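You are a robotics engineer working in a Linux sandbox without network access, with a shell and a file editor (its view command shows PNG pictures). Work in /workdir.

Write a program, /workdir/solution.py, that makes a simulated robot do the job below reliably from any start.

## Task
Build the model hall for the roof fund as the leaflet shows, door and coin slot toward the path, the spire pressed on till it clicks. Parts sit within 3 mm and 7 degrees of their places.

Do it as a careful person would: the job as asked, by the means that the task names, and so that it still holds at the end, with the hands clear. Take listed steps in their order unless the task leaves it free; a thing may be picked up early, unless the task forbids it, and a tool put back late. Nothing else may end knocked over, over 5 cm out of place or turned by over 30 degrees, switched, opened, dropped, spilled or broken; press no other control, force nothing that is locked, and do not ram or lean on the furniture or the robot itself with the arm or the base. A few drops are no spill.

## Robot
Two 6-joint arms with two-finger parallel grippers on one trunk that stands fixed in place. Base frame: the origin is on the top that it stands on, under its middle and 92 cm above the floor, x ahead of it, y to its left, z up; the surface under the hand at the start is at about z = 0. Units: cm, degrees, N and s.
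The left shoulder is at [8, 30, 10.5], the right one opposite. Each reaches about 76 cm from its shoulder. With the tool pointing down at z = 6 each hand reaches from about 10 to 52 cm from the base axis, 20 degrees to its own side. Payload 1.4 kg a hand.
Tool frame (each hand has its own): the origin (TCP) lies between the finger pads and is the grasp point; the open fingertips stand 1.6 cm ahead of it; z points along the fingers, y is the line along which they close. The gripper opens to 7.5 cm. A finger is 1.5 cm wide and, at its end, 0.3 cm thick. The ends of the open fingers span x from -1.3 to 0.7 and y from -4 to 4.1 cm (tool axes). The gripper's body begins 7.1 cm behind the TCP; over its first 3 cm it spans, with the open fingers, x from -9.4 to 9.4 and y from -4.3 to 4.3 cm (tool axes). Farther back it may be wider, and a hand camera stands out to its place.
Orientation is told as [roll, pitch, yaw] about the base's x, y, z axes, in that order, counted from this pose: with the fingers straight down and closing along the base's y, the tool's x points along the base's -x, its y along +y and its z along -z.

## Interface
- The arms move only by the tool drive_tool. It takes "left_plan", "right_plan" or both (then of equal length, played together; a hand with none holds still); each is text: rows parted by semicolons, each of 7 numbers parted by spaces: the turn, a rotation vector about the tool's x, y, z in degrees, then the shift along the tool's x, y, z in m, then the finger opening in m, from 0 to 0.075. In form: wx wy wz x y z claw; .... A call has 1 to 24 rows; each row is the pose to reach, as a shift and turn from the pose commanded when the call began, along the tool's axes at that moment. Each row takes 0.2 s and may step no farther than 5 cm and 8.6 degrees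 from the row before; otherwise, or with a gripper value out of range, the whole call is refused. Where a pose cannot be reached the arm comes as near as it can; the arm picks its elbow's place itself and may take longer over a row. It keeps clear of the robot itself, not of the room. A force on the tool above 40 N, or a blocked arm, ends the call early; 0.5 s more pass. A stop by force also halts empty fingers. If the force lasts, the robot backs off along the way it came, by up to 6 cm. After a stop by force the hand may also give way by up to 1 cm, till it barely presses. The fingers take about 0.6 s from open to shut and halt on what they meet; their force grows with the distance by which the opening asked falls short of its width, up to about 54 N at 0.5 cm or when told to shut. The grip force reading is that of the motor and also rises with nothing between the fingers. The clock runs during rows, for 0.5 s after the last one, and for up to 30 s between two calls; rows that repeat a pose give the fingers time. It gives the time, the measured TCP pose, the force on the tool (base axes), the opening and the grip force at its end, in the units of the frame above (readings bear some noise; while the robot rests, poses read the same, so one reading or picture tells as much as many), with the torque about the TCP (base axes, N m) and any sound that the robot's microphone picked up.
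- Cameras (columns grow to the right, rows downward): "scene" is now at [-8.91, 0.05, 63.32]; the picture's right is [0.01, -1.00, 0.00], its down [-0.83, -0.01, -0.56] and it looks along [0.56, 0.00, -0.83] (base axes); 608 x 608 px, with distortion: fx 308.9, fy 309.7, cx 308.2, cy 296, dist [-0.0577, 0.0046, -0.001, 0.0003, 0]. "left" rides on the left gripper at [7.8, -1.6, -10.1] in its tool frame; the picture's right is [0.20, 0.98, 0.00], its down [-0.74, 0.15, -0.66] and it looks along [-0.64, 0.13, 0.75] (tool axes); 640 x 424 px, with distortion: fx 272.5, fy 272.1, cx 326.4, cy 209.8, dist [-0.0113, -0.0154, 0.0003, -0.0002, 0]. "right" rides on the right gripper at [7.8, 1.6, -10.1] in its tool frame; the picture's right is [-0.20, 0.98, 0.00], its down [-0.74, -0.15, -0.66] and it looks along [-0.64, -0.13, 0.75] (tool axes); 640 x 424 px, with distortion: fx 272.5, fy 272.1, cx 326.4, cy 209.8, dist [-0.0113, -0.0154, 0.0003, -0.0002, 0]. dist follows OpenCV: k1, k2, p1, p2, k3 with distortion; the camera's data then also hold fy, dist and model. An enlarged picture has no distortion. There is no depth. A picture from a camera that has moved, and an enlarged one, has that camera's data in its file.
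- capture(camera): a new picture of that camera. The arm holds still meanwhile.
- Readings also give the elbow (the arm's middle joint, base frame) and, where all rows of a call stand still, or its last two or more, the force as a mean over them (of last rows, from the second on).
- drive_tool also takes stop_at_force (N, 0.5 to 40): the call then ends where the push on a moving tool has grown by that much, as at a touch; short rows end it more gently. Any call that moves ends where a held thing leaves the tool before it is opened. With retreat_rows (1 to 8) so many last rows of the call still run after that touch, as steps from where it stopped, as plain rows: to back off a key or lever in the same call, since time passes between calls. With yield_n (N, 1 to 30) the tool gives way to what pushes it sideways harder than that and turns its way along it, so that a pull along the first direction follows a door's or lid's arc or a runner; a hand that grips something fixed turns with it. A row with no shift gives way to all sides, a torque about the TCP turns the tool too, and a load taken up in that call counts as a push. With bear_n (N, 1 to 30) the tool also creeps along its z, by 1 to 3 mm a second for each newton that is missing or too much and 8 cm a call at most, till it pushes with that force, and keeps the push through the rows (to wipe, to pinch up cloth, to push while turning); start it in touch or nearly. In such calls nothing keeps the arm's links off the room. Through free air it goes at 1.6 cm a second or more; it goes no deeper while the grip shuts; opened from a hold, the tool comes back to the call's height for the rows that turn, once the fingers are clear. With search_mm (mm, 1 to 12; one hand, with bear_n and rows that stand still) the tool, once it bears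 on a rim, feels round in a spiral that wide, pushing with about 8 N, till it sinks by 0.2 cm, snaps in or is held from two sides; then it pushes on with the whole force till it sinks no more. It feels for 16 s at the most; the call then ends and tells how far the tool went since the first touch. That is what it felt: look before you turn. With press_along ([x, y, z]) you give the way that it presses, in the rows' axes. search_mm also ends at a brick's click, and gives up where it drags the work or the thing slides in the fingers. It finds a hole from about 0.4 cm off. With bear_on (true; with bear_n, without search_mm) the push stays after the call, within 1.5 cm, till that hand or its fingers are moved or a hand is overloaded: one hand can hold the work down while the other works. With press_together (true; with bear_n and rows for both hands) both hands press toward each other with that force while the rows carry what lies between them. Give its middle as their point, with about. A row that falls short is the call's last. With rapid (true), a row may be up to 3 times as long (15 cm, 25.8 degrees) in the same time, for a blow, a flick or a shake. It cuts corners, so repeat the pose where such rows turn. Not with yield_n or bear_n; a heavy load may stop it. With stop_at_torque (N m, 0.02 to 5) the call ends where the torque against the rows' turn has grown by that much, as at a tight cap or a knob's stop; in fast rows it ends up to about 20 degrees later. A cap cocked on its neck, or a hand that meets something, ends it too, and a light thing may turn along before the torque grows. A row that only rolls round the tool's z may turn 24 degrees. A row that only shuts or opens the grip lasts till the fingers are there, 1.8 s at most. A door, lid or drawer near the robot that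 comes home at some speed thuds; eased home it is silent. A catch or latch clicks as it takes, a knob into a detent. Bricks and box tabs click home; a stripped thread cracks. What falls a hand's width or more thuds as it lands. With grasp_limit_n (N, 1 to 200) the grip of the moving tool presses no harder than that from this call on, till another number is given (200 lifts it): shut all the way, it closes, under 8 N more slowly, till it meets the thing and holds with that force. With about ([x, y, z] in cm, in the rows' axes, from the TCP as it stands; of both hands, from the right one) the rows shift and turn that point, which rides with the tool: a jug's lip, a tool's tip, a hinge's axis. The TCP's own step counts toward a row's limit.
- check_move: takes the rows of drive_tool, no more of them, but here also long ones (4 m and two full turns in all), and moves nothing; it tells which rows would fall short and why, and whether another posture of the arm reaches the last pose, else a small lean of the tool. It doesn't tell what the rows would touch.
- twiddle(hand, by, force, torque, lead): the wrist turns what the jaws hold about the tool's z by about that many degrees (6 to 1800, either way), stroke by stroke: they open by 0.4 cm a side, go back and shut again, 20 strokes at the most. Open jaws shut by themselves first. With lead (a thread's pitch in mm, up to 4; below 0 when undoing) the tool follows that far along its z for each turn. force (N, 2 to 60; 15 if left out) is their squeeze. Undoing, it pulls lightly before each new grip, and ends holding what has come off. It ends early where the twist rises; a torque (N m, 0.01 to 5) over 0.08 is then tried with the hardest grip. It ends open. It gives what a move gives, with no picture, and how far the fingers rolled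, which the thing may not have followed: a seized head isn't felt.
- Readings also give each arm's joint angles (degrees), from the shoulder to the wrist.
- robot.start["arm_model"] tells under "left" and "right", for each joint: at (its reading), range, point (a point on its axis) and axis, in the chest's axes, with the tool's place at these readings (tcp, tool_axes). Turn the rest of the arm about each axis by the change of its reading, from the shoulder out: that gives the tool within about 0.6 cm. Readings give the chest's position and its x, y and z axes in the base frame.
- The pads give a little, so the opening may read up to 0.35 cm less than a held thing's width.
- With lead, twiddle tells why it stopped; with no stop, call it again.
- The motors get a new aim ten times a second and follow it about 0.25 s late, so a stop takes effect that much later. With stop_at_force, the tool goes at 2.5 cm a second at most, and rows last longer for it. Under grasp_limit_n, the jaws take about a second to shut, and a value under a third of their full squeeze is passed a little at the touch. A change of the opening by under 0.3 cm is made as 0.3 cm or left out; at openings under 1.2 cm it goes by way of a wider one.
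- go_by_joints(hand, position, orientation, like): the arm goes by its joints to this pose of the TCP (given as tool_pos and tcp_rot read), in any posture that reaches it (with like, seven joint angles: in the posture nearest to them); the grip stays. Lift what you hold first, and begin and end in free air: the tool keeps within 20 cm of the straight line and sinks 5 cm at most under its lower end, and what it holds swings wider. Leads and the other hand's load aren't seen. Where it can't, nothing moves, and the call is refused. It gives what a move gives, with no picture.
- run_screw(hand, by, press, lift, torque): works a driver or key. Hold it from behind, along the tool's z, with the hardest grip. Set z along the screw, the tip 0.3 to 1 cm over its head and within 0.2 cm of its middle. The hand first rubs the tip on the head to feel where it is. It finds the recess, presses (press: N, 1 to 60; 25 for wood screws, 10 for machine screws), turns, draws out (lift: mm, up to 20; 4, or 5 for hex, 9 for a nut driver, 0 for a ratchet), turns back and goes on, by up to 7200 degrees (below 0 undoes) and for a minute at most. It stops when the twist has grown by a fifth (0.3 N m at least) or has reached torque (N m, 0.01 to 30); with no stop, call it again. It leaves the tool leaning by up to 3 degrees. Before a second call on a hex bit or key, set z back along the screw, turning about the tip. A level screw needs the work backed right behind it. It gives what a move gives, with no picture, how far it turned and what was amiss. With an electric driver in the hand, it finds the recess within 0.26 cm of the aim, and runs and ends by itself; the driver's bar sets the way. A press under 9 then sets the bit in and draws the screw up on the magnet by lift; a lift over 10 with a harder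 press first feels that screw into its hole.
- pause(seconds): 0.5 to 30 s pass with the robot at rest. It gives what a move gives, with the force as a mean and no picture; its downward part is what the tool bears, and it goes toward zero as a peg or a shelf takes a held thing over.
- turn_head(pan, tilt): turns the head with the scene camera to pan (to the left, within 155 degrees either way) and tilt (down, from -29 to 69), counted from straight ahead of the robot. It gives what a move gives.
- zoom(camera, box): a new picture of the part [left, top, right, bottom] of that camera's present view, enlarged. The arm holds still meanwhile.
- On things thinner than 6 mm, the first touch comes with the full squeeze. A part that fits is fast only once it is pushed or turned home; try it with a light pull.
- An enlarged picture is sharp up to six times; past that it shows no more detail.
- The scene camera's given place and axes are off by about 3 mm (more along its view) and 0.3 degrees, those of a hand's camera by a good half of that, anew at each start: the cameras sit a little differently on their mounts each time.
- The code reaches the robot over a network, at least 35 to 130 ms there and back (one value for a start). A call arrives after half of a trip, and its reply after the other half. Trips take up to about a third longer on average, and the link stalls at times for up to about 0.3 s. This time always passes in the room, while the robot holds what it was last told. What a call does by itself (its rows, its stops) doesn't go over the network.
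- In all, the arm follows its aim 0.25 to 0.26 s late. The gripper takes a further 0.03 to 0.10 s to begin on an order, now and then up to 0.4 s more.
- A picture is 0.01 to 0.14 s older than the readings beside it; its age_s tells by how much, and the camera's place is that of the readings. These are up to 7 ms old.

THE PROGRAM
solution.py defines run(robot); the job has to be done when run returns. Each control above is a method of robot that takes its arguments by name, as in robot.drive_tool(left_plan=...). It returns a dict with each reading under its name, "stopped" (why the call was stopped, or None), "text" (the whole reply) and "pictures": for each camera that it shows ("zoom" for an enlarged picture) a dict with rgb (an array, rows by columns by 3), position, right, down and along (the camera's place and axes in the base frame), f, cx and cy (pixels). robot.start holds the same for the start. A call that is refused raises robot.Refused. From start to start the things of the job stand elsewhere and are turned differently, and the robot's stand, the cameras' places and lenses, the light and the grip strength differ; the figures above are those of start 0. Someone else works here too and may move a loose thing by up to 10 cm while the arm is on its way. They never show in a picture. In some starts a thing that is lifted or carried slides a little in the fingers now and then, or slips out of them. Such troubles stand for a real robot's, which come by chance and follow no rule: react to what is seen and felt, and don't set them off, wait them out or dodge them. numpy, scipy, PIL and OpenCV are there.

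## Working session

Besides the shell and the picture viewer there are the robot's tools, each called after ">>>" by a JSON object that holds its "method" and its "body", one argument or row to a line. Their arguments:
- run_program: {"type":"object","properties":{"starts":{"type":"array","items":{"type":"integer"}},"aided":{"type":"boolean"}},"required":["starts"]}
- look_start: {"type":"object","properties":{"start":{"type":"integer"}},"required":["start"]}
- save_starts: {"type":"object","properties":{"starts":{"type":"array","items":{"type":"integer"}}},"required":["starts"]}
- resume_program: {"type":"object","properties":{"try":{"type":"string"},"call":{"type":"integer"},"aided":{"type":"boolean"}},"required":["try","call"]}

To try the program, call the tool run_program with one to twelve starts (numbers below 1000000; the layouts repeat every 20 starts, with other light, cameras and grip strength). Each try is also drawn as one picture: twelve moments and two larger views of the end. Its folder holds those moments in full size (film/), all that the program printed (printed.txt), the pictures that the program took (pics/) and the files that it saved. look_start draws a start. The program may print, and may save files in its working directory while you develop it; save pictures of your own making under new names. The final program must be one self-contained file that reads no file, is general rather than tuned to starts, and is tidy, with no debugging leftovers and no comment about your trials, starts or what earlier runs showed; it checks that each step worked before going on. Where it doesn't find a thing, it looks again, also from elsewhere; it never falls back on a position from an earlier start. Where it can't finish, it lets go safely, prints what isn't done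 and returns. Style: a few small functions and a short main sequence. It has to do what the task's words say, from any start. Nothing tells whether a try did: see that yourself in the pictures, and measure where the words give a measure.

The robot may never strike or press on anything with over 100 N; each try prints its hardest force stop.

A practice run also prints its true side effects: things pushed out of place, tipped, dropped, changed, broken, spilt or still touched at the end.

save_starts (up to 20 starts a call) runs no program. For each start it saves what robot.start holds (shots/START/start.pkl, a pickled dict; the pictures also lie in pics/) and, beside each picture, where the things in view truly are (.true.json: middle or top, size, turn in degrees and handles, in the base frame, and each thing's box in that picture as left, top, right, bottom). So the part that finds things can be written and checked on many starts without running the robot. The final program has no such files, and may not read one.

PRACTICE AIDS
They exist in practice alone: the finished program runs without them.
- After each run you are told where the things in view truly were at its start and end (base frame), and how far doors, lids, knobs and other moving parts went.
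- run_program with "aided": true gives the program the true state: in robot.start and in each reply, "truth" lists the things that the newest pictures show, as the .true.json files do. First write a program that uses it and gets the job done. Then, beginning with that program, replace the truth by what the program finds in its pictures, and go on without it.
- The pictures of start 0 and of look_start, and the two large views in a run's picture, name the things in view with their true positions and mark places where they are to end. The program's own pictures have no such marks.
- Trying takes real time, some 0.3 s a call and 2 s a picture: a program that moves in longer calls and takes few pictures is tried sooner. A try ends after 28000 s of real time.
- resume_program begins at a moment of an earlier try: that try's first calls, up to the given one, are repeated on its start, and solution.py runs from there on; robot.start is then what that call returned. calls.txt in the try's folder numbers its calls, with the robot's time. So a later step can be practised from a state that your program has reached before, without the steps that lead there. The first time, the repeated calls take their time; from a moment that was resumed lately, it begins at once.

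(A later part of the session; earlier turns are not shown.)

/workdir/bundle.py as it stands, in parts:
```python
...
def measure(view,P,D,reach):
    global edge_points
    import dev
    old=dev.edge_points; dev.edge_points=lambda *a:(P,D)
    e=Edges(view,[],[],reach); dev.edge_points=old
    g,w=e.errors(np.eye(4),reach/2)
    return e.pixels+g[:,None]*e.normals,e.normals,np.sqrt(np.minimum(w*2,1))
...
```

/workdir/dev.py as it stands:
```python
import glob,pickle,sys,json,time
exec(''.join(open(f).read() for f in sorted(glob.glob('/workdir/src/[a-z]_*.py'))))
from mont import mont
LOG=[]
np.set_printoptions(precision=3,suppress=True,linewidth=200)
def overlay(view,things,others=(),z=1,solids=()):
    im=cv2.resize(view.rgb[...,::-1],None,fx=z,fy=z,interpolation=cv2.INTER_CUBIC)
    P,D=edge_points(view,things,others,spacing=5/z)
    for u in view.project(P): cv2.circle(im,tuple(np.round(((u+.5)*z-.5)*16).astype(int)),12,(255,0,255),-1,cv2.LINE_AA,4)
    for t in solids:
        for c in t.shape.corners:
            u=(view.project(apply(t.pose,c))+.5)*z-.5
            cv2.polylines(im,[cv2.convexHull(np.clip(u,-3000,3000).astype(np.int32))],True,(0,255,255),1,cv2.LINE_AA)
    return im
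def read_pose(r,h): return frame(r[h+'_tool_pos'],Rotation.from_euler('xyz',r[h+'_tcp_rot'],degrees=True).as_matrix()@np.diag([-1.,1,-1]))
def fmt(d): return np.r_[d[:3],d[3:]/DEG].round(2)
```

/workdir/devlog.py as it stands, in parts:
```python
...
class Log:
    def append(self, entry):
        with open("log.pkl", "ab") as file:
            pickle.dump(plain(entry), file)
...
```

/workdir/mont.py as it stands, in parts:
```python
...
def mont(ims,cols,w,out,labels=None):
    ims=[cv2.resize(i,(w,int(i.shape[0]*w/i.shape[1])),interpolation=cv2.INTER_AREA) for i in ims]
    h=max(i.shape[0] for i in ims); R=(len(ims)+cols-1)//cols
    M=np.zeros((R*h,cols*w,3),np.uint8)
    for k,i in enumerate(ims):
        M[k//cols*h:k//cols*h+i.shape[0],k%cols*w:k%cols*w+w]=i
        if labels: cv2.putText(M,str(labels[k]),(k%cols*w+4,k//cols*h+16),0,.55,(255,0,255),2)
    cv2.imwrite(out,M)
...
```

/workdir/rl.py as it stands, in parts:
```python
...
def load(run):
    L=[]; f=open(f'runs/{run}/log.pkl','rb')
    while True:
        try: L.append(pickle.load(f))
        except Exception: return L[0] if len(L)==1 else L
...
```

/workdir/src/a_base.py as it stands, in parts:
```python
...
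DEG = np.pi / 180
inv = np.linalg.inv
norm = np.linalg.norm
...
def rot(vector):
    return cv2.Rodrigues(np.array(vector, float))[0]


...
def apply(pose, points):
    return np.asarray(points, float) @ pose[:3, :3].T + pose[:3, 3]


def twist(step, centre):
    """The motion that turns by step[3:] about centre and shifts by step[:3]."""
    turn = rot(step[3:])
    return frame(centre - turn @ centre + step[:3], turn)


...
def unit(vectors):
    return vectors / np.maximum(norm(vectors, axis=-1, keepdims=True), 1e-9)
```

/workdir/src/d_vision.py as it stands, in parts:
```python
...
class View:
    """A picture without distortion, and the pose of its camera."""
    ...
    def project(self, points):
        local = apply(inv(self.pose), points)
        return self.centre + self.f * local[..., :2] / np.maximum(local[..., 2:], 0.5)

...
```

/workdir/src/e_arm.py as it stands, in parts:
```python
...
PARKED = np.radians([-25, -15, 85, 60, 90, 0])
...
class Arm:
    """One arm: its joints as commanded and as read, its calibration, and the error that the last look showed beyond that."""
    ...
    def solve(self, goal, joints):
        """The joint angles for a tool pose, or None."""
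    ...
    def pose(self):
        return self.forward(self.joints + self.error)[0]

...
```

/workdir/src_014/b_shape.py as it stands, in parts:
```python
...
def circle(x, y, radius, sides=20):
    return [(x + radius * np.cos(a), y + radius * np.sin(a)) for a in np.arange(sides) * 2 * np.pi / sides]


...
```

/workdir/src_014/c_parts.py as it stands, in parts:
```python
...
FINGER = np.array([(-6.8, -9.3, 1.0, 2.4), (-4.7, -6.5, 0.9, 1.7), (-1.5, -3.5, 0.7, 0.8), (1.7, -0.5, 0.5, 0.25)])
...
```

```bash
cd /workdir; cat > /tmp/a.py <<'E'
from rl import *
for k in (4,27,28):
    L=load('015_start%d'%k)
    for i,e in enumerate(L):
        if e[0]=='drive' and 'leant' in e[7]:
            print(k,i); 
            for j in (i-1,i):
                if L[j][0]=='drive': print((L[j][2]/DEG).round(0)[::2]); print([l for l in L[j][7].split('\n') if l.startswith(('t:','right_tool','right_elbow','the right'))])
E
python3 - < /tmp/a.py | cut -c1-330 | head -90; cat runs/015_start27/printed.txt
```

```text
4 1101
[[ 65.  40.  30.  88. 126.  60.]]
['t: 1019.6', 'right_tool_pos: [31.74, 9.94, 21.29]', 'right_elbow: [14.11, -12.21, 30.21]']
[[ 62.  38.  32.  87. 125.  58.]
 [ 56.  34.  36.  85. 122.  53.]
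 [ 49.  30.  40.  83. 120.  49.]
 [ 43.  26.  43.  81. 117.  45.]
 [ 36.  22.  47.  79. 115.  41.]
 [ 30.  18.  51.  77. 112.  36.]
 [ 23.  14.  55.  75. 109.  32.]
 [ 17.  10.  59.  73. 107.  28.]
 [ 11.   6.  63.  71. 104.  23.]
 [  4.   2.  67.  69. 102.  19.]
 [ -2.  -2.  71.  67.  99.  15.]
 [ -9.  -6.  75.  65.  96.  11.]]
['t: 1025.0', 'right_tool_pos: [38.77, -37.85, 31.08]', 'right_elbow: [4.7, -29.69, 36.7]', 'the right forearm leant on something, up to 8 N']
27 1047
[[ 59.  30.  43.  86. 113.  55.]]
['t: 993.7', 'right_tool_pos: [31.1, 5.53, 21.9]', 'right_elbow: [14.09, -16.51, 33.01]']
[[ 56.  29.  45.  85. 112.  53.]
 [ 50.  25.  48.  83. 111.  49.]
 [ 44.  22.  51.  81. 109.  45.]
 [ 38.  19.  54.  80. 107.  41.]
 [ 32.  15.  57.  78. 106.  37.]
 [ 26.  12.  60.  76. 104.  33.]
 [ 20.   9.  63.  74. 102.  29.]
 [ 14.   5.  66.  72. 101.  25.]
 [  8.   2.  69.  70.  99.  21.]
 [  2.  -1.  72.  68.  97.  18.]
 [ -4.  -5.  75.  67.  96.  14.]
 [-13. -10.  79.  64.  93.   8.]]
['t: 999.1', 'right_tool_pos: [36.03, -40.73, 31.67]', 'right_elbow: [2.59, -28.81, 36.3]', 'the right forearm leant on something, up to 11 N']
28 1226
[[ 56.  34.  36.  82.  80. -33.]]
['t: 1172.1', 'right_tool_pos: [31.86, 8.57, 22.59]', 'right_elbow: [15.69, -15.8, 32.11]']
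[[ 53.  32.  38.  81.  81. -32.]
 [ 47.  29.  41.  79.  81. -29.]
 [ 41.  25.  45.  78.  82. -27.]
 [ 36.  21.  48.  76.  83. -25.]
 [ 30.  18.  52.  75.  83. -22.]
 [ 24.  14.  55.  73.  84. -20.]
 [ 18.  11.  59.  72.  85. -18.]
 [ 13.   7.  62.  70.  85. -15.]
 [  7.   3.  66.  68.  86. -13.]
 [  1.  -0.  69.  67.  87. -11.]
 [ -5.  -4.  73.  65.  88.  -8.]
 [-11.  -7.  76.  64.  88.  -6.]]
['t: 1177.5', 'right_tool_pos: [38.66, -37.22, 31.48]', 'right_elbow: [4.52, -29.69, 36.7]', 'the right forearm leant on something, up to 7 N']
```

View /workdir/runs/015_start27/film.png

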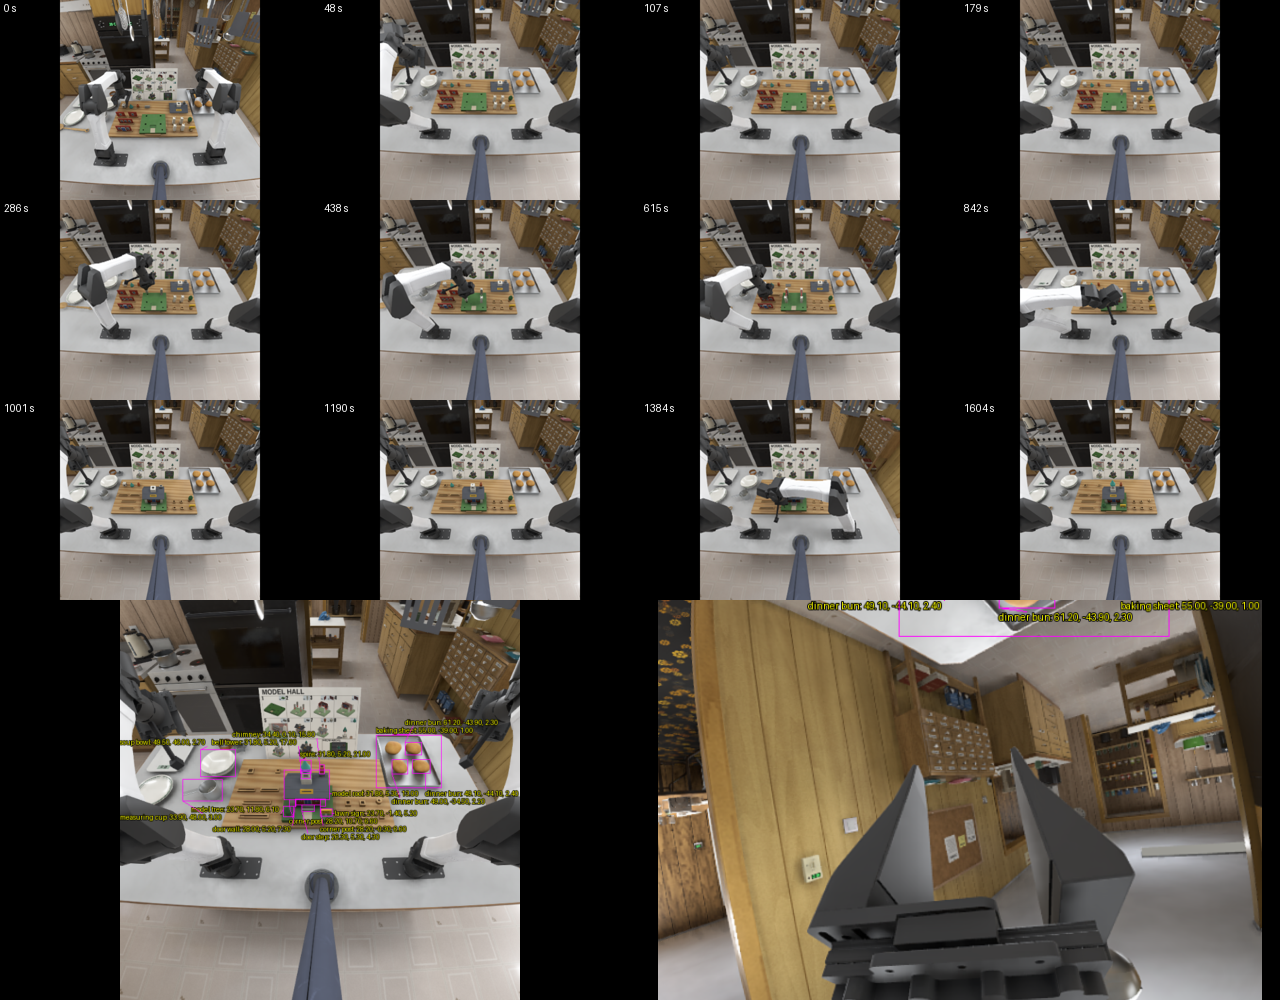

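```bash
cd /workdir; cat > /tmp/a.py <<'E'
from rl import *
class R: pass
r=R(); r.start=pickle.load(open('shots/0/start.pkl','rb'))
A={s:Arm(r,s) for s in('left','right')}
def pivots(a,joints):
    turn, shift, P = np.eye(3), np.zeros(3), []
    for k, vector in enumerate(a.axes * (joints - a.home)[:, None]):
        p = turn @ a.pivots[k] + shift; P.append(p)
        turn = turn @ rot(vector); shift = p - turn @ a.pivots[k]
    return np.array(P)
print(pivots(A['right'],PARKED).round(1))
for k in (1,4,23,26,27,28,29,30,31,32):
    L=load('015_start%d'%k); out=[]
    for i,e in enumerate(L):
        if e[0]=='drive':
            P=np.array([pivots(A[e[1]],q) for q in e[2]]); j=P[:,3,2].argmax()
            if 'leant' in e[7]: print('LEANT',k,i,P[::3,3].round(0).tolist(), P[::3,4].round(0).tolist())
            out.append((round(P[j,3,2],1),e[1][0],i,P[j,3,:2].round(0).tolist(),'leant' in e[7]))
    out.sort(reverse=True); print(k,[(float(o[0]),)+o[1:] for o in out[:5]])
E
python3 - < /tmp/a.py | cut -c1-430 | head -90; python3 -c "
import json;d=json.load(open('/workdir/shots/7/pics/000_scene.true.json'));
for t in (d if isinstance(d,list) else d.get('things',d)): print(str(t)[:170])" | grep -v -E "post|wall"
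```

```text
[[  6.  -30.    6.4]
 [  7.8 -30.8  10.5]
 [  1.6 -28.   36. ]
 [ 20.6 -36.8  50. ]
 [ 28.1 -40.3  48.3]
 [ 28.2 -40.4  43. ]]
1 [(52.3, 'l', 1200, [30.0, 23.0], False), (51.3, 'l', 1093, [29.0, 30.0], False), (51.2, 'l', 17, [19.0, 36.0], False), (51.1, 'r', 38, [19.0, -36.0], False), (50.8, 'r', 920, [19.0, -36.0], False)]
LEANT 4 1101 [[24.0, 5.0, 45.0], [29.0, -1.0, 47.0], [31.0, -6.0, 48.0], [33.0, -13.0, 49.0], [33.0, -18.0, 50.0], [32.0, -24.0, 51.0], [30.0, -28.0, 51.0], [27.0, -32.0, 51.0]] [[27.0, 11.0, 40.0], [33.0, 5.0, 42.0], [37.0, -2.0, 44.0], [39.0, -9.0, 45.0], [40.0, -15.0, 47.0], [39.0, -22.0, 48.0], [37.0, -28.0, 48.0], [35.0, -33.0, 49.0]]
4 [(51.3, 'r', 1101, [29.0, -30.0], True), (51.2, 'r', 37, [19.0, -36.0], False), (51.1, 'r', 38, [21.0, -35.0], False), (50.9, 'r', 1102, [23.0, -35.0], False), (50.7, 'r', 1502, [19.0, -36.0], False)]
23 [(51.1, 'r', 38, [19.0, -36.0], False), (51.1, 'l', 17, [19.0, 36.0], False), (50.8, 'l', 394, [19.0, 36.0], False), (50.8, 'l', 18, [21.0, 35.0], False), (50.7, 'r', 60, [19.0, -36.0], False)]
26 [(51.4, 'l', 1325, [28.0, 23.0], False), (51.2, 'l', 17, [19.0, 36.0], False), (51.1, 'r', 38, [19.0, -36.0], False), (51.0, 'l', 1324, [27.0, 12.0], False), (50.8, 'r', 39, [21.0, -35.0], False)]
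LEANT 27 1047 [[26.0, 0.0, 47.0], [29.0, -5.0, 48.0], [31.0, -10.0, 49.0], [32.0, -16.0, 50.0], [32.0, -21.0, 50.0], [30.0, -25.0, 51.0], [28.0, -29.0, 51.0], [26.0, -32.0, 51.0]] [[30.0, 5.0, 41.0], [34.0, -0.0, 43.0], [37.0, -6.0, 44.0], [38.0, -12.0, 45.0], [39.0, -18.0, 46.0], [38.0, -24.0, 47.0], [36.0, -29.0, 48.0], [34.0, -33.0, 48.0]]
27 [(52.1, 'l', 1376, [28.0, 21.0], False), (51.8, 'l', 1375, [26.0, 11.0], False), (51.3, 'l', 1374, [27.0, 11.0], False), (51.2, 'l', 17, [19.0, 36.0], False), (51.1, 'r', 38, [19.0, -36.0], False)]
LEANT 28 1226 [[28.0, -0.0, 47.0], [31.0, -6.0, 48.0], [33.0, -11.0, 49.0], [33.0, -16.0, 50.0], [32.0, -21.0, 51.0], [31.0, -26.0, 51.0], [29.0, -30.0, 51.0], [26.0, -33.0, 51.0]] [[33.0, 5.0, 42.0], [36.0, -1.0, 44.0], [39.0, -7.0, 45.0], [40.0, -13.0, 46.0], [40.0, -19.0, 47.0], [39.0, -24.0, 48.0], [37.0, -29.0, 49.0], [34.0, -34.0, 49.0]]
28 [(52.2, 'l', 1529, [28.0, 20.0], False), (51.9, 'l', 1528, [26.0, 11.0], False), (51.5, 'l', 1527, [27.0, 10.0], False), (51.2, 'r', 1226, [28.0, -31.0], True), (51.1, 'r', 38, [19.0, -36.0], False)]
29 [(51.6, 'l', 1197, [23.0, 17.0], False), (51.6, 'l', 1196, [23.0, 15.0], False), (51.3, 'l', 1195, [23.0, 15.0], False), (51.1, 'l', 17, [19.0, 36.0], False), (51.0, 'r', 37, [19.0, -36.0], False)]
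30 [(52.0, 'l', 1182, [28.0, 20.0], False), (51.7, 'l', 1181, [26.0, 11.0], False), (51.3, 'l', 1180, [26.0, 10.0], False), (51.1, 'l', 17, [19.0, 36.0], False), (50.9, 'r', 38, [19.0, -36.0], False)]
31 [(51.1, 'r', 38, [21.0, -35.0], False), (51.1, 'r', 37, [19.0, -36.0], False), (51.1, 'l', 17, [19.0, 36.0], False), (50.6, 'l', 18, [19.0, 35.0], False), (50.3, 'r', 48, [20.0, -36.0], False)]
LEANT 32 1080 [[29.0, -1.0, 47.0], [32.0, -6.0, 48.0], [33.0, -12.0, 49.0], [33.0, -17.0, 50.0], [33.0, -22.0, 51.0], [31.0, -26.0, 51.0], [29.0, -30.0, 51.0], [26.0, -33.0, 51.0]] [[34.0, 4.0, 42.0], [37.0, -1.0, 44.0], [39.0, -7.0, 45.0], [40.0, -14.0, 46.0], [40.0, -19.0, 47.0], [39.0, -25.0, 48.0], [37.0, -30.0, 49.0], [34.0, -34.0, 49.0]]
32 [(51.5, 'l', 1386, [28.0, 23.0], False), (51.3, 'r', 1080, [29.0, -30.0], True), (51.2, 'l', 1385, [26.0, 12.0], False), (51.1, 'r', 38, [19.0, -36.0], False), (51.1, 'l', 17, [19.0, 36.0], False)]
{'name': 'model roof', 'centre': [44.3, -15.3, 5.2], 'size': [15.0, 11.2, 6.4], 'yaw': -90.0, 'tilt': 0, 'foot_top_z': [2.0, 8.4], 'box': [354, 248, 425, 292]}
{'name': 'bell tower', 'centre': [45.8, 31.2, 4.4], 'size': [2.6, 2.6, 4.7], 'yaw': -90.0, 'tilt': 0, 'foot_top_z': [2.0, 6.7], 'box': [176, 247, 193, 263]}
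{'name': 'chimney', 'centre': [45.8, 19.2, 3.8], 'size': [1.6, 1.6, 3.6], 'yaw': -90.0, 'tilt': 0, 'foot_top_z': [2.0, 5.6], 'box': [231, 250, 241, 263]}
{'name': 'door step', 'centre': [45.8, 11.2, 2.8], 'size': [4.4, 2.2, 1.6], 'yaw': -90.0, 'tilt': 0, 'foot_top_z': [2.0, 3.6], 'box': [262, 257, 282, 269]}
{'name': 'lawn sign', 'centre': [23.8, -21.8, 4.7], 'size': [4.0, 0.8, 5.3], 'yaw': -90.0, 'tilt': 0, 'foot_top_z': [2.0, 7.3], 'box': [423, 340, 448, 356]}
{'name': 'model tree', 'centre': [30.3, -21.8, 5.6], 'size': [3.0, 3.0, 7.1], 'yaw': -90.0, 'tilt': 0, 'foot_top_z': [2.0, 9.1], 'box': [421, 307, 439, 326]}
{'name': 'spire', 'centre': [45.8, 25.2, 4.0], 'size': [3.2, 3.2, 4.0], 'yaw': -90.0, 'tilt': 0, 'foot_top_z': [2.0, 6.0], 'box': [205, 250, 219, 268]}
{'name': 'dinner bun', 'centre': [49.0, -34.5, 2.2], 'corners': [[45.6, -36.3, 2.2], [51.2, -37.4, 1.3], [51.9, -31.8, 2.5], [46.5, -31.8, 2.7]], 'top_z': 4.4, 'box': [45
```

View /workdir/runs/015_start27/film/00.png

```text
The path /workdir/runs/015_start27/film/00.png does not exist. Please provide a valid path.
```

```bash
cd /workdir; ls runs/015_start27/film | head -3; python3 - <<'E'
import cv2,glob,json,numpy as np
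f=sorted(glob.glob('runs/015_start27/film/*'))[0]
a=cv2.imread(f); b=cv2.imread('shots/7/pics/000_scene.png'); print(a.shape,b.shape)
h=800
cv2.imwrite('pics/m.png',np.hstack([cv2.resize(a,(h*a.shape[1]//a.shape[0],h)),cv2.resize(b,(h,h))]))
d=json.load(open('/workdir/shots/7/pics/000_scene.true.json'))
for t in (d if isinstance(d,list) else d.get('things',d)): print(t['name'],t.get('centre'),t.get('top_z'),end='; ')
E
grep -h leant runs/014*/printed.txt | head
```

```text
00_0s.png
01_48s.png
02_107s.png
(400, 640, 3) (608, 608, 3)
corner post [23.8, -9.8, 6.0] None; corner post [23.8, -15.3, 6.0] None; corner post [29.3, -9.8, 6.0] None; corner post [29.3, -15.3, 6.0] None; door wall [23.8, 25.2, 5.3] None; long window wall [29.8, 25.2, 5.3] None; short window wall [35.8, 21.2, 5.3] None; short window wall [35.8, 30.7, 5.3] None; model roof [44.3, -15.3, 5.2] None; bell tower [45.8, 31.2, 4.4] None; chimney [45.8, 19.2, 3.8] None; door step [45.8, 11.2, 2.8] None; lawn sign [23.8, -21.8, 4.7] None; model tree [30.3, -21.8, 5.6] None; spire [45.8, 25.2, 4.0] None; dinner bun [49.0, -34.5, 2.2] 4.4; 
```

View /workdir/pics/m.png

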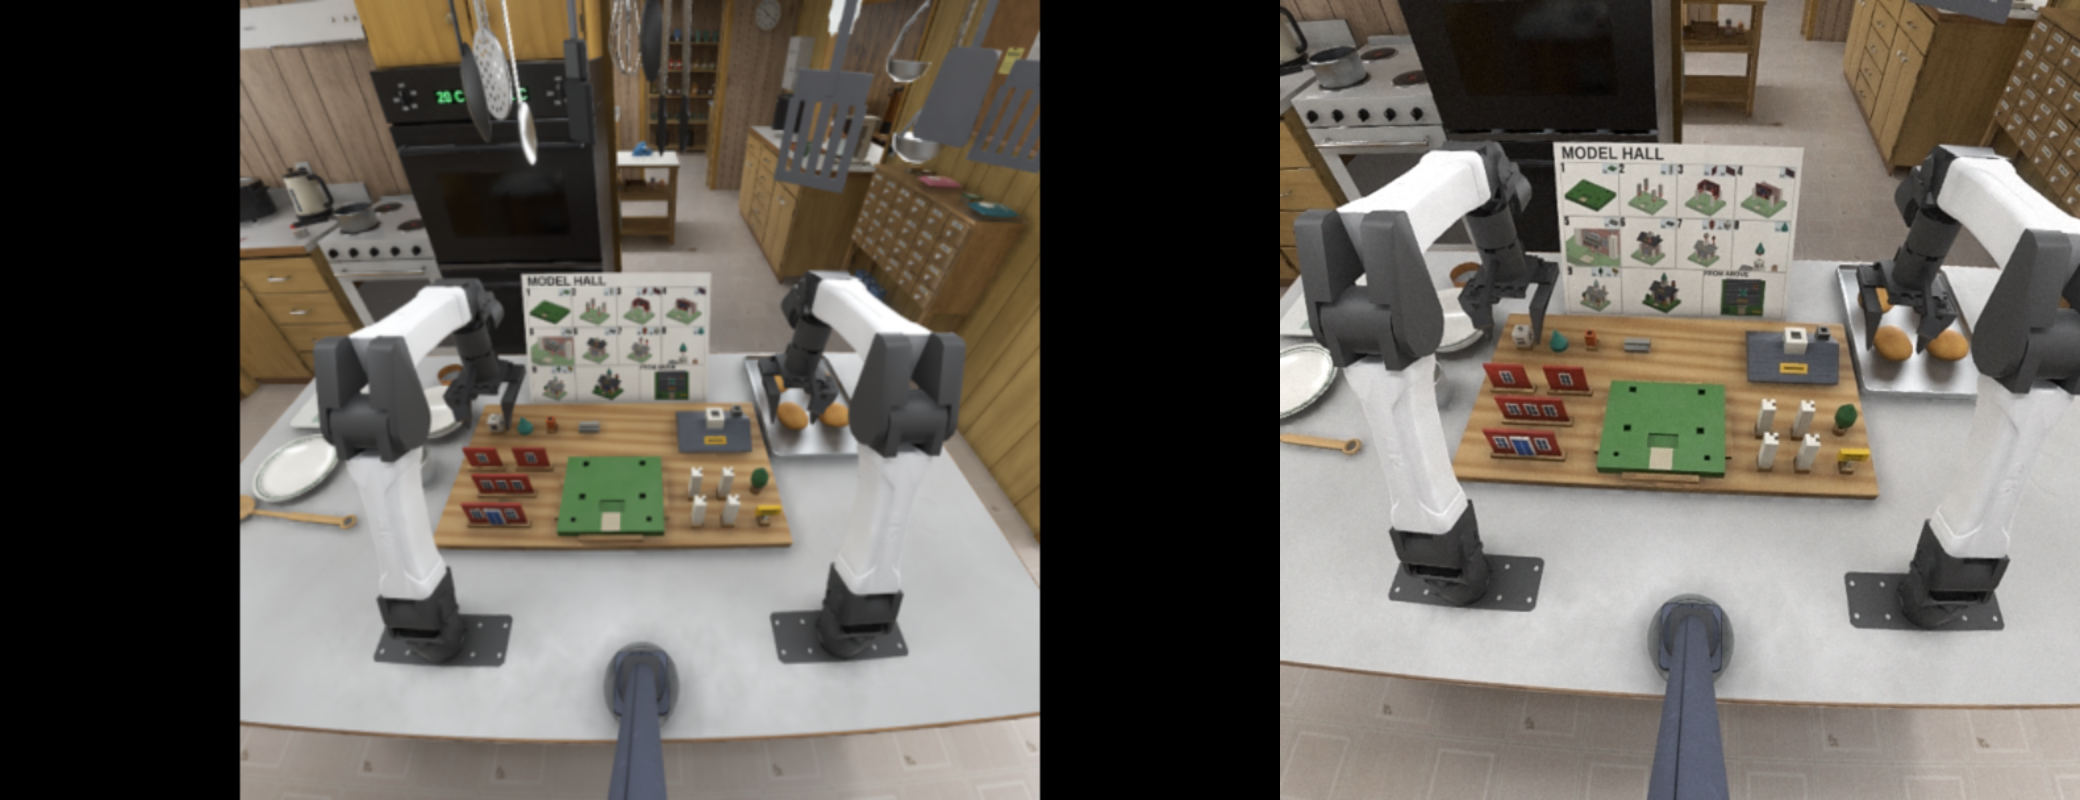

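```bash
cd /workdir; cat b4.py | head -50; cat > /tmp/a.py <<'E'
from rl import *
ims=[]
for k,s in ((0,'left'),(7,'right')):
    st=pickle.load(open('shots/%d/start.pkl'%k,'rb')); v=View(st['pictures'][s]); tool=read_pose(st,s)
    im=cv2.resize(v.rgb[...,::-1],None,fx=3,fy=3,interpolation=cv2.INTER_CUBIC)
    im=(255*(im/255.)**.6).astype(np.uint8)
    for side in(-1,1):
        for z,far,near,th in FINGER:
            for y in(0,th):
                u=(v.project(apply(tool,(near,side*(3.75+y),z)))+.5)*3-.5
                cv2.circle(im,tuple(u.astype(int).tolist()),4,(0,0,255),-1)
    ims.append(im[450:,200:1750]); print((inv(tool)@v.pose).round(3))
cv2.imwrite('pics/m.png',np.vstack(ims))
E
python3 - < /tmp/a.py
```

```text
from rl import *
from bundle import bundle
import functools
B={'post':post_shape,'roof':roof_shape,'tower':tower_shape,'chimney':chimney_shape,'step':step_shape,'sign':sign_shape,'tree':tree_shape,'spire':spire_shape,
 'door wall':functools.partial(wall_shape,10.1,(-1,1),True),'short wall':functools.partial(wall_shape,6.3,(0,)),'long wall':functools.partial(wall_shape,10.1,(-1,0,1),wy=2.85)}
kind=sys.argv[1]; fixed=sys.argv[2].split(','); t=Thing(kind,B[kind](),np.eye(4)); t.held=True; groups=[]
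for run in sys.argv[3:]:
    L=load(run); last=None
    for i,e in enumerate(L):
        if e[0]=='refit' and e[1].replace('held ','')==kind and e[3]>.6:
            j=i
            while L[j][0]!='look': j-=1
            key=(e[1],tuple((L[j][5]/.1).round()))
            if L[j][2]['view']['f']<300 or key==last: continue
            last=key; x=unplain(L[j]); v=x[2]; p=e[2]; v.pose=inv(p)@v.pose
            me=min([o for o in x[3] if o.kind==kind],key=lambda o:norm(o.pose[:3,3]-p[:3,3]))
            occ=[copy_of(o,inv(p)@o.pose) for o in x[3] if o is not me and norm(o.pose[:3,3]-p[:3,3])<14]
            if not e[1].startswith('held') and t.shape.sunk: occ.append(Thing('h',Shape().box(rect(0,0,3,12 if 'wall' in kind else 3),0,t.shape.sunk),np.eye(4)))
            groups.append(dict(views=[v],occ=occ,tag=(run,j,e[1]),v0=v.pose.copy()))
groups=groups[:8]
bundle(groups,[t],B,fixed=[(kind,k) for k in fixed],reaches=(10,7,4,3),tsig=lambda t:[1e-4]*6,psig=.2)
for g in groups: print(g['tag'],fmt(offset(np.eye(4),g['v0']@inv(g['views'][0].pose))))
mont([overlay(g['views'][0],[t],g['occ'],1) for g in groups[:6]],3,640,'pics/m.png')
[[ 0.203 -0.738 -0.643  7.767]
 [ 0.979  0.153  0.132 -1.461]
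 [ 0.001 -0.657  0.754 -9.939]
 [ 0.     0.     0.     1.   ]]
[[ -0.202  -0.739  -0.643   7.723]
 [  0.979  -0.153  -0.133   1.576]
 [ -0.     -0.657   0.754 -10.067]
 [  0.      0.      0.      1.   ]]
```

View /workdir/pics/m.png

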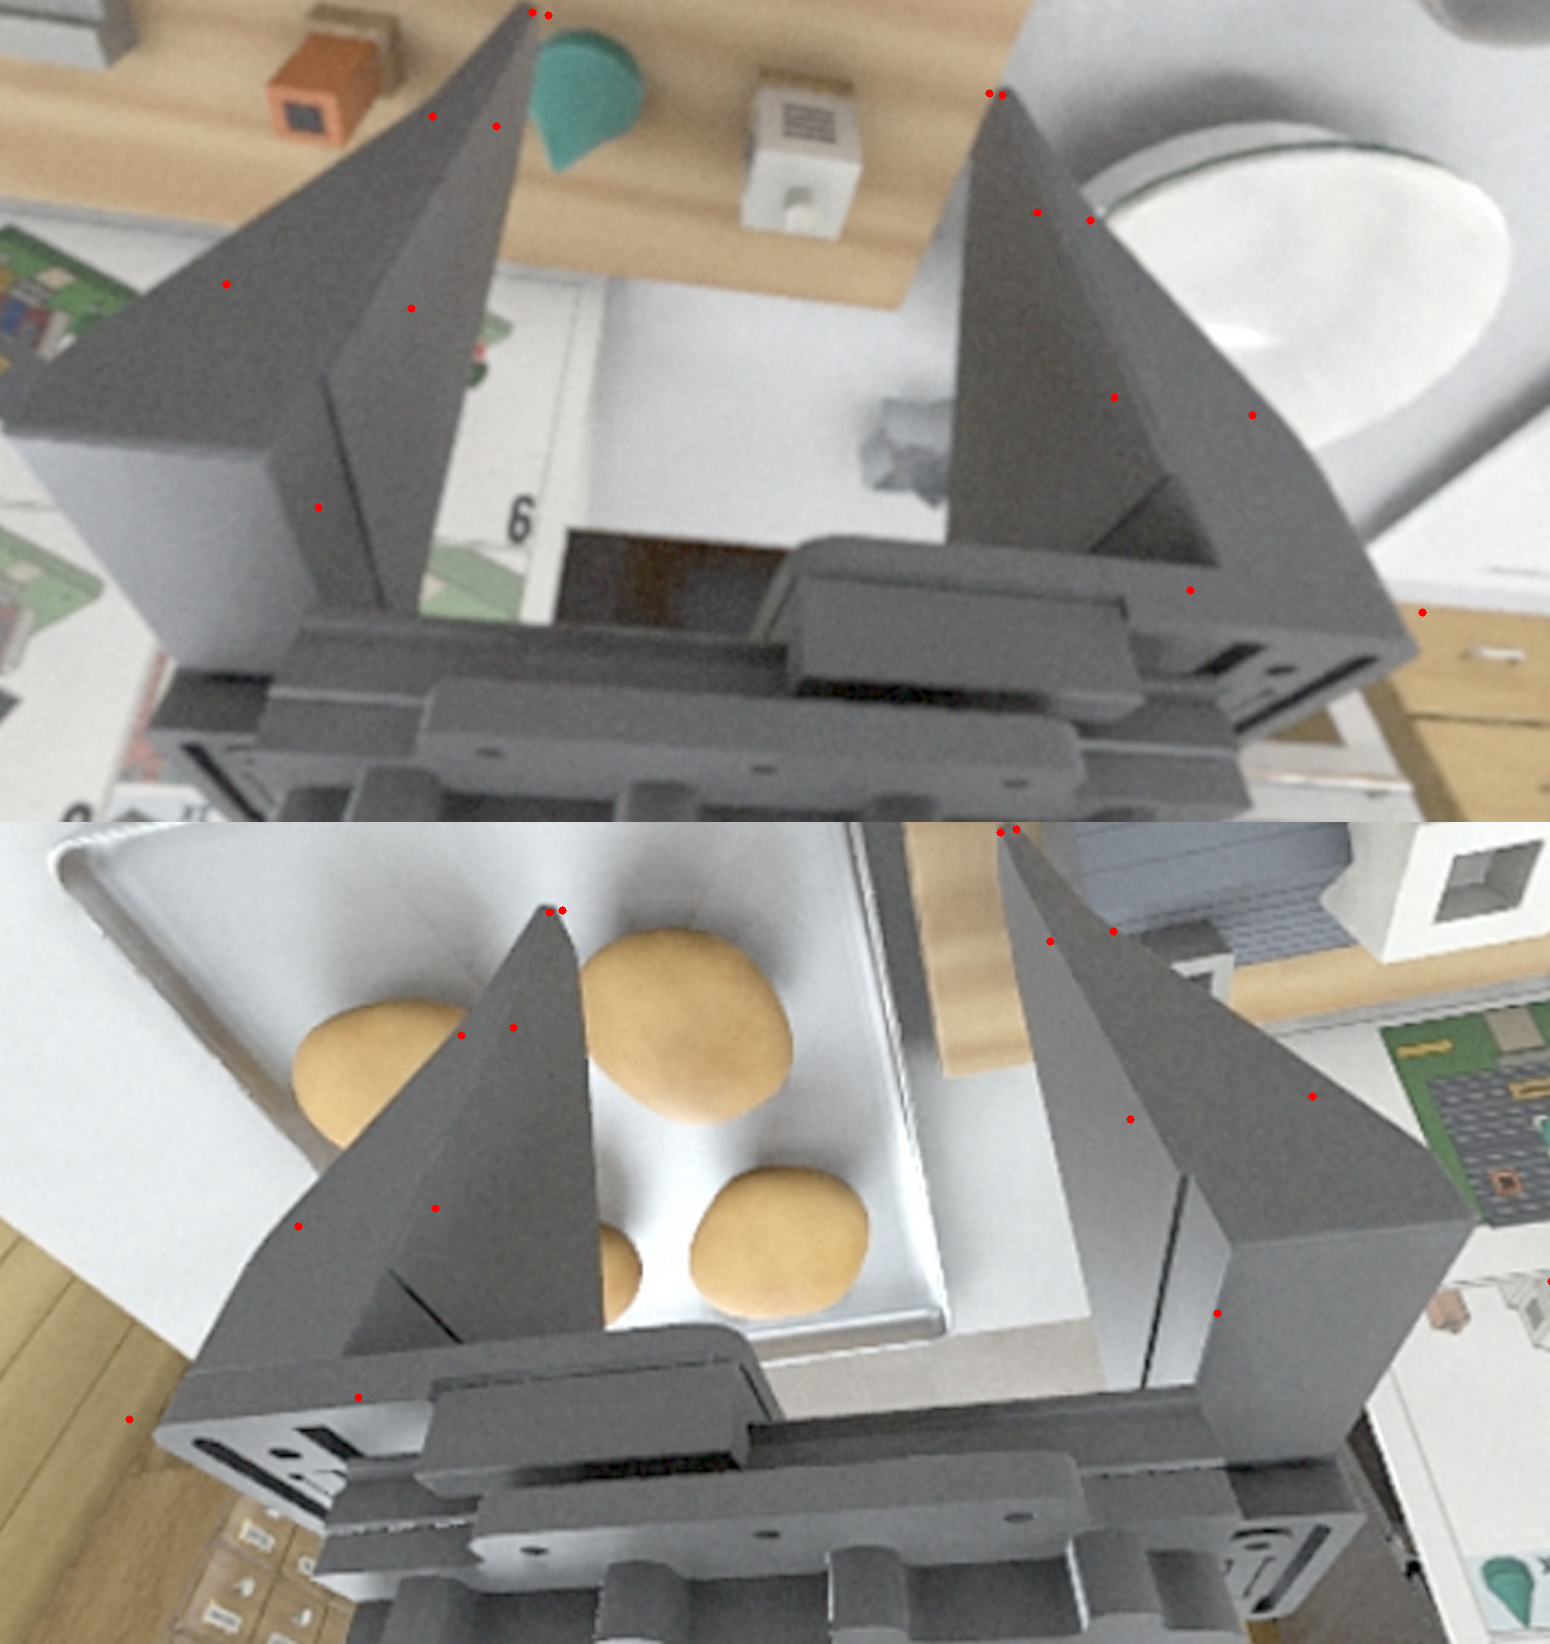

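```bash
cd /workdir; cat bundle.py
```

```text
from dev import *
import inspect,functools
from scipy.optimize import least_squares
def samples(view,thing,others):
    eye=view.pose[:3,3]; lines=thing.shape.lines(apply(inv(thing.pose),eye))
    ends=view.project(apply(thing.pose,lines)); n=np.floor(np.minimum(norm(ends[:,1]-ends[:,0],axis=1),900)/7+.5).astype(int)
    li=np.repeat(np.arange(len(lines)),n); fr=np.concatenate([(np.arange(k)+.5)/k for k in n if k] or [np.zeros(0)])
    loc=lines[li,0]+(lines[li,1]-lines[li,0])*fr[:,None]; P=apply(thing.pose,loc); D=unit(lines[li,1]-lines[li,0])@thing.pose[:3,:3].T
    k=view.shows(view.project(P))&(thing.held|(loc[:,2]>=thing.shape.sunk))
    k[k]=~hidden(P[k],eye,others)
    return li[k],fr[k],P[k],D[k]
def measure(view,P,D,reach):
    global edge_points
    import dev
    old=dev.edge_points; dev.edge_points=lambda *a:(P,D)
    e=Edges(view,[],[],reach); dev.edge_points=old
    g,w=e.errors(np.eye(4),reach/2)
    return e.pixels+g[:,None]*e.normals,e.normals,np.sqrt(np.minimum(w*2,1))
def bundle(groups,things,B,fixed=(),reaches=(14,10,6,4,3),tsig=lambda t:[.05,.05,.003,.001,.001,.01],psig=.3):
    """groups: views (shared pose), occ, things(optional)"""
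    kinds=sorted({t.kind for t in things})
    names=[(k,n,p.default) for k in kinds for n,p in inspect.signature(B[k]).parameters.items() if isinstance(p.default,float) and (k,n) not in fixed]
    x=np.r_[[d for _,_,d in names],np.zeros(6*len(groups)+6*len(things)+2)]; x0=x.copy(); n0=len(names); n1=n0+6*len(groups)
    sig=np.r_[[psig]*n0,np.tile([1,1,1,.1,.1,.1],len(groups)),np.concatenate([tsig(t) for t in things]),1,1]
    G0=[g['views'][0].pose.copy() for g in groups]; T0=[t.pose.copy() for t in things]
    solid=Shape.solid; cache={}
    def setx(x,full):
        Shape.solid=solid if full else (lambda s,p:s)
        S={}
        for k in kinds:
            a={n:v for (kk,n,_),v in zip(names,x) if kk==k}; key=(k,full,tuple(a.values()))
            if key not in cache: cache[key]=B[k](**a)
            S[k]=cache[key]
        Shape.solid=solid
        for i,t in enumerate(things): t.shape=S[t.kind]; t.pose=twist(x[n1+6*i:n1+6*i+6],T0[i][:3,3])@T0[i]
        for i,g in enumerate(groups):
            M=twist(x[n0+6*i:n0+6*i+6],G0[i][:3,3])@G0[i]
            for v in g['views']: v.pose=M
    for reach in reaches:
        setx(x,True); obs=[]
        for gi,g in enumerate(groups):
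            ts=g.get('things',things)
            for v in g['views']:
                for t in ts:
                    li,fr,P,D=samples(v,t,ts+g['occ'])
                    if len(li)>3: obs.append((v,t,li,fr,gi)+measure(v,P,D,reach if v.f>400 else max(2,reach//3)))
        def one(o):
            v,t,li,fr,gi,uv,nn,w=o
            l=t.shape.lines(apply(inv(t.pose),v.pose[:3,3])); P=apply(t.pose,l[li,0]+(l[li,1]-l[li,0])*fr[:,None])
            return ((v.project(P)+xx[-2:]-uv)*nn).sum(1)*w
        for it in range(2):
            xx=x; setx(x,False); R=[one(o) for o in obs]; st=np.cumsum([0]+[len(r) for r in R]); J=np.zeros((st[-1],len(x)),'f4')
            for j in range(len(x)):
                xx=x.copy(); xx[j]+=1e-3; setx(xx,False)
                for k,o in enumerate(obs):
                    if (j<n0 and o[1].kind==names[j][0]) or (n0<=j<n1 and o[4]==(j-n0)//6) or (n1<=j<len(x)-2 and o[1] is things[(j-n1)//6]) or j>=len(x)-2:
                        J[st[k]:st[k+1],j]=(one(o)-R[k])/1e-3
            r=np.concatenate(R); d=np.zeros(len(x)); J=J.astype('f8')
            for _ in range(6):
                w=1/(1+((r+J@d)/(reach/5))**2); H=(J.T*w)@J+np.diag(sig**-2.)
                d=-np.linalg.solve(H,(J.T*w)@r+(x-x0)/sig**2)
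            x=x+d
        print(reach,len(r),np.median(np.abs(r)))
    setx(x,True); sd=np.sqrt(np.diag(inv(H)))
    for k in kinds: print(k,' '.join(f'{n}={v:.3f}'+('?' if s>.03 else '') for (kk,n,_),v,s in zip(names,x,sd) if kk==k))
    print('pix',x[-2:])
if __name__=='__main__':
    from meas import groups,things,B
    for g,p in zip(groups,pickle.load(open('poses.pkl','rb'))):
        for o in g['occ']: o.pose=p@inv(g['given'])@o.pose
        for v in g['views']: v.pose=p
    bundle(groups,things,B,fixed=[('plate',k) for k in('px','py','hx')],tsig=lambda t:[.05,.05,.003,.001,.001,.01] if t.kind not in('door','long','short') else [.05,.05,.02,.001,.03,.01])
    for t in things[:0]: print(t.kind,t.pose[:3,3],Rotation.from_matrix(t.pose[:3,:3]).as_rotvec(degrees=True).round(1))
    V=[(v,g) for g in groups for v in g['views'][1:]]
    mont([overlay(V[i][0],things,things+V[i][1]['occ']) for i in (9,10,1)],3,600,'pics/m.png')
```

```bash
cd /workdir; cat > fing.py <<'E'
from rl import *
from scipy.optimize import least_squares
import bundle as bd
V=[]
for k in range(20):
    st=pickle.load(open('shots/%d/start.pkl'%k,'rb'))
    for s in('left','right'):
        v=View(st['pictures'][s]); v.pose=inv(read_pose(st,s))@v.pose; v.p0=v.pose.copy(); v.tag=(k,s); v.w=st[s+'_width']; V.append(v)
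v=V[15]
def tri(a,b):
    px=lambda p:(np.array([p[0]+200,p[1]-822+450])+.5)/3-.5
    f=lambda x:np.r_[v.project(np.array([x[0],-(3.75+x[1]),x[2]]))-px(a),v.project(np.array([x[0],3.75+x[1],x[2]]))-px(b)]
    r=least_squares(f,[0,0,0]); return r.x
P0=np.array([tri(*p) for p in [((255,1250),(1420,1140)),((470,1025),(1100,925)),((538,908),(1018,826)),((560,908),(1000,826)),((580,970),(1005,880))]]+[[-6.5,0,-4.7]])
P0[3:,1]=0
print(P0)
def lines(P,w): return np.array([[(p[0],s*(w/2+p[1]),p[2]) for p in P[i:i+2]] for s in(-1,1) for i in range(len(P)-1)])
x=np.r_[P0.ravel(),np.zeros(6*len(V))]; x0=x.copy(); n=P0.size
sig=np.r_[np.full(n,.5),np.tile([.18,.18,.18,.2*DEG,.2*DEG,.2*DEG],len(V))]; sig[[10,13,16]]=1e-3; sig[17]=1e-3
for reach in (9,6,4,3,3):
    obs=[]
    for i,v in enumerate(V):
        v.pose=twist(x[n+6*i:n+6*i+6],v.p0[:3,3])@v.p0
        l=lines(x[:n].reshape(-1,3),v.w); e=v.project(l); cnt=np.maximum((norm(e[:,1]-e[:,0],axis=1)/3).astype(int),1)
        li=np.repeat(np.arange(len(l)),cnt); fr=np.concatenate([(np.arange(c)+.5)/c for c in cnt])
        k=~((li%5==4)&(fr>.7)); li,fr=li[k],fr[k]
        P=l[li,0]+(l[li,1]-l[li,0])*fr[:,None]
        obs.append((li,fr)+bd.measure(v,P,unit(l[li,1]-l[li,0]),reach))
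    def res(x,i):
        v=V[i]; v.pose=twist(x[n+6*i:n+6*i+6],v.p0[:3,3])@v.p0; li,fr,uv,nn,w=obs[i]; l=lines(x[:n].reshape(-1,3),v.w)
        return ((v.project(l[li,0]+(l[li,1]-l[li,0])*fr[:,None])-uv)*nn).sum(1)*w
    for it in range(4):
        H=np.diag(sig**-2.); g=(x-x0)/sig**2; allr=[]
        for i in range(len(V)):
            r=res(x,i); cols=list(range(n))+list(range(n+6*i,n+6*i+6)); J=np.array([(res(x+1e-4*(np.arange(len(x))==c),i)-r)/1e-4 for c in cols]).T
            w=1/(1+(r/(reach/4))**2); H[np.ix_(cols,cols)]+=(J.T*w)@J; g[cols]+=(J.T*w)@r; allr.append(r)
        x=x-np.linalg.solve(H,g)
    print(reach,np.median(np.abs(np.concatenate(allr))))
print(x[:n].reshape(-1,3)); E=x[n:].reshape(-1,6); print('mean',fmt(E.mean(0)),'sd',fmt(E.std(0)))
M=np.array([(twist(E[i],V[i].p0[:3,3])@V[i].p0)[:3,3] for i in range(len(V))]); G=np.array([v.p0[:3,3] for v in V])
print('true mount sd',M[::2].std(0),M[1::2].std(0),'given sd',G[::2].std(0),G[1::2].std(0))
print(np.round([np.median(np.abs(r)) for r in allr],2))
ims=[]
for i in (0,15,22,31):
    v=V[i]; res(x,i); im=cv2.resize(v.rgb[...,::-1],None,fx=2,fy=2,interpolation=cv2.INTER_CUBIC); l=lines(x[:n].reshape(-1,3),v.w)
    for a,b in l:
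        for u in v.project(np.linspace(a,b,8)): cv2.circle(im,tuple(np.round(((u+.5)*2-.5)*16).astype(int).tolist()),20,(255,0,255),-1,cv2.LINE_AA,4)
    ims.append(im[260:,100:1180])
mont(ims,2,900,'pics/m.png')
E
python3 fing.py
```

```text
[[-0.116  3.058 -4.459]
 [ 0.777  0.655 -1.404]
 [ 0.899  0.17   1.196]
 [ 0.644  0.     1.609]
 [-0.438  0.     1.451]
 [-6.5    0.    -4.7  ]]
9 0.31165278466925095
6 0.3539195373922459
4 0.1434818274497972
3 0.12935892947681196
3 0.12364231312001506
[[ 0.909  2.031 -4.868]
 [ 0.822  0.656 -1.337]
 [ 0.749  0.255  1.179]
 [ 0.929  0.     1.519]
 [-0.607 -0.001  1.588]
 [-5.082  0.001 -4.7  ]]
mean [-0.01  0.01  0.   -0.05  0.    0.03] sd [0.16 0.09 0.17 0.2  0.08 0.13]
true mount sd [0.152 0.094 0.196] [0.133 0.086 0.138] given sd [0.068 0.069 0.026] [0.038 0.025 0.024]
[0.09 0.14 0.13 0.15 0.11 0.11 0.12 0.16 0.09 0.1  0.1  0.15 0.09 0.16 0.09 0.13 0.12 0.15 0.12 0.1  0.12 0.14 0.15 0.11 0.15 0.13 0.11 0.16 0.11 0.14 0.11 0.13 0.14 0.18 0.1  0.14 0.11 0.13 0.11
 0.13]
```

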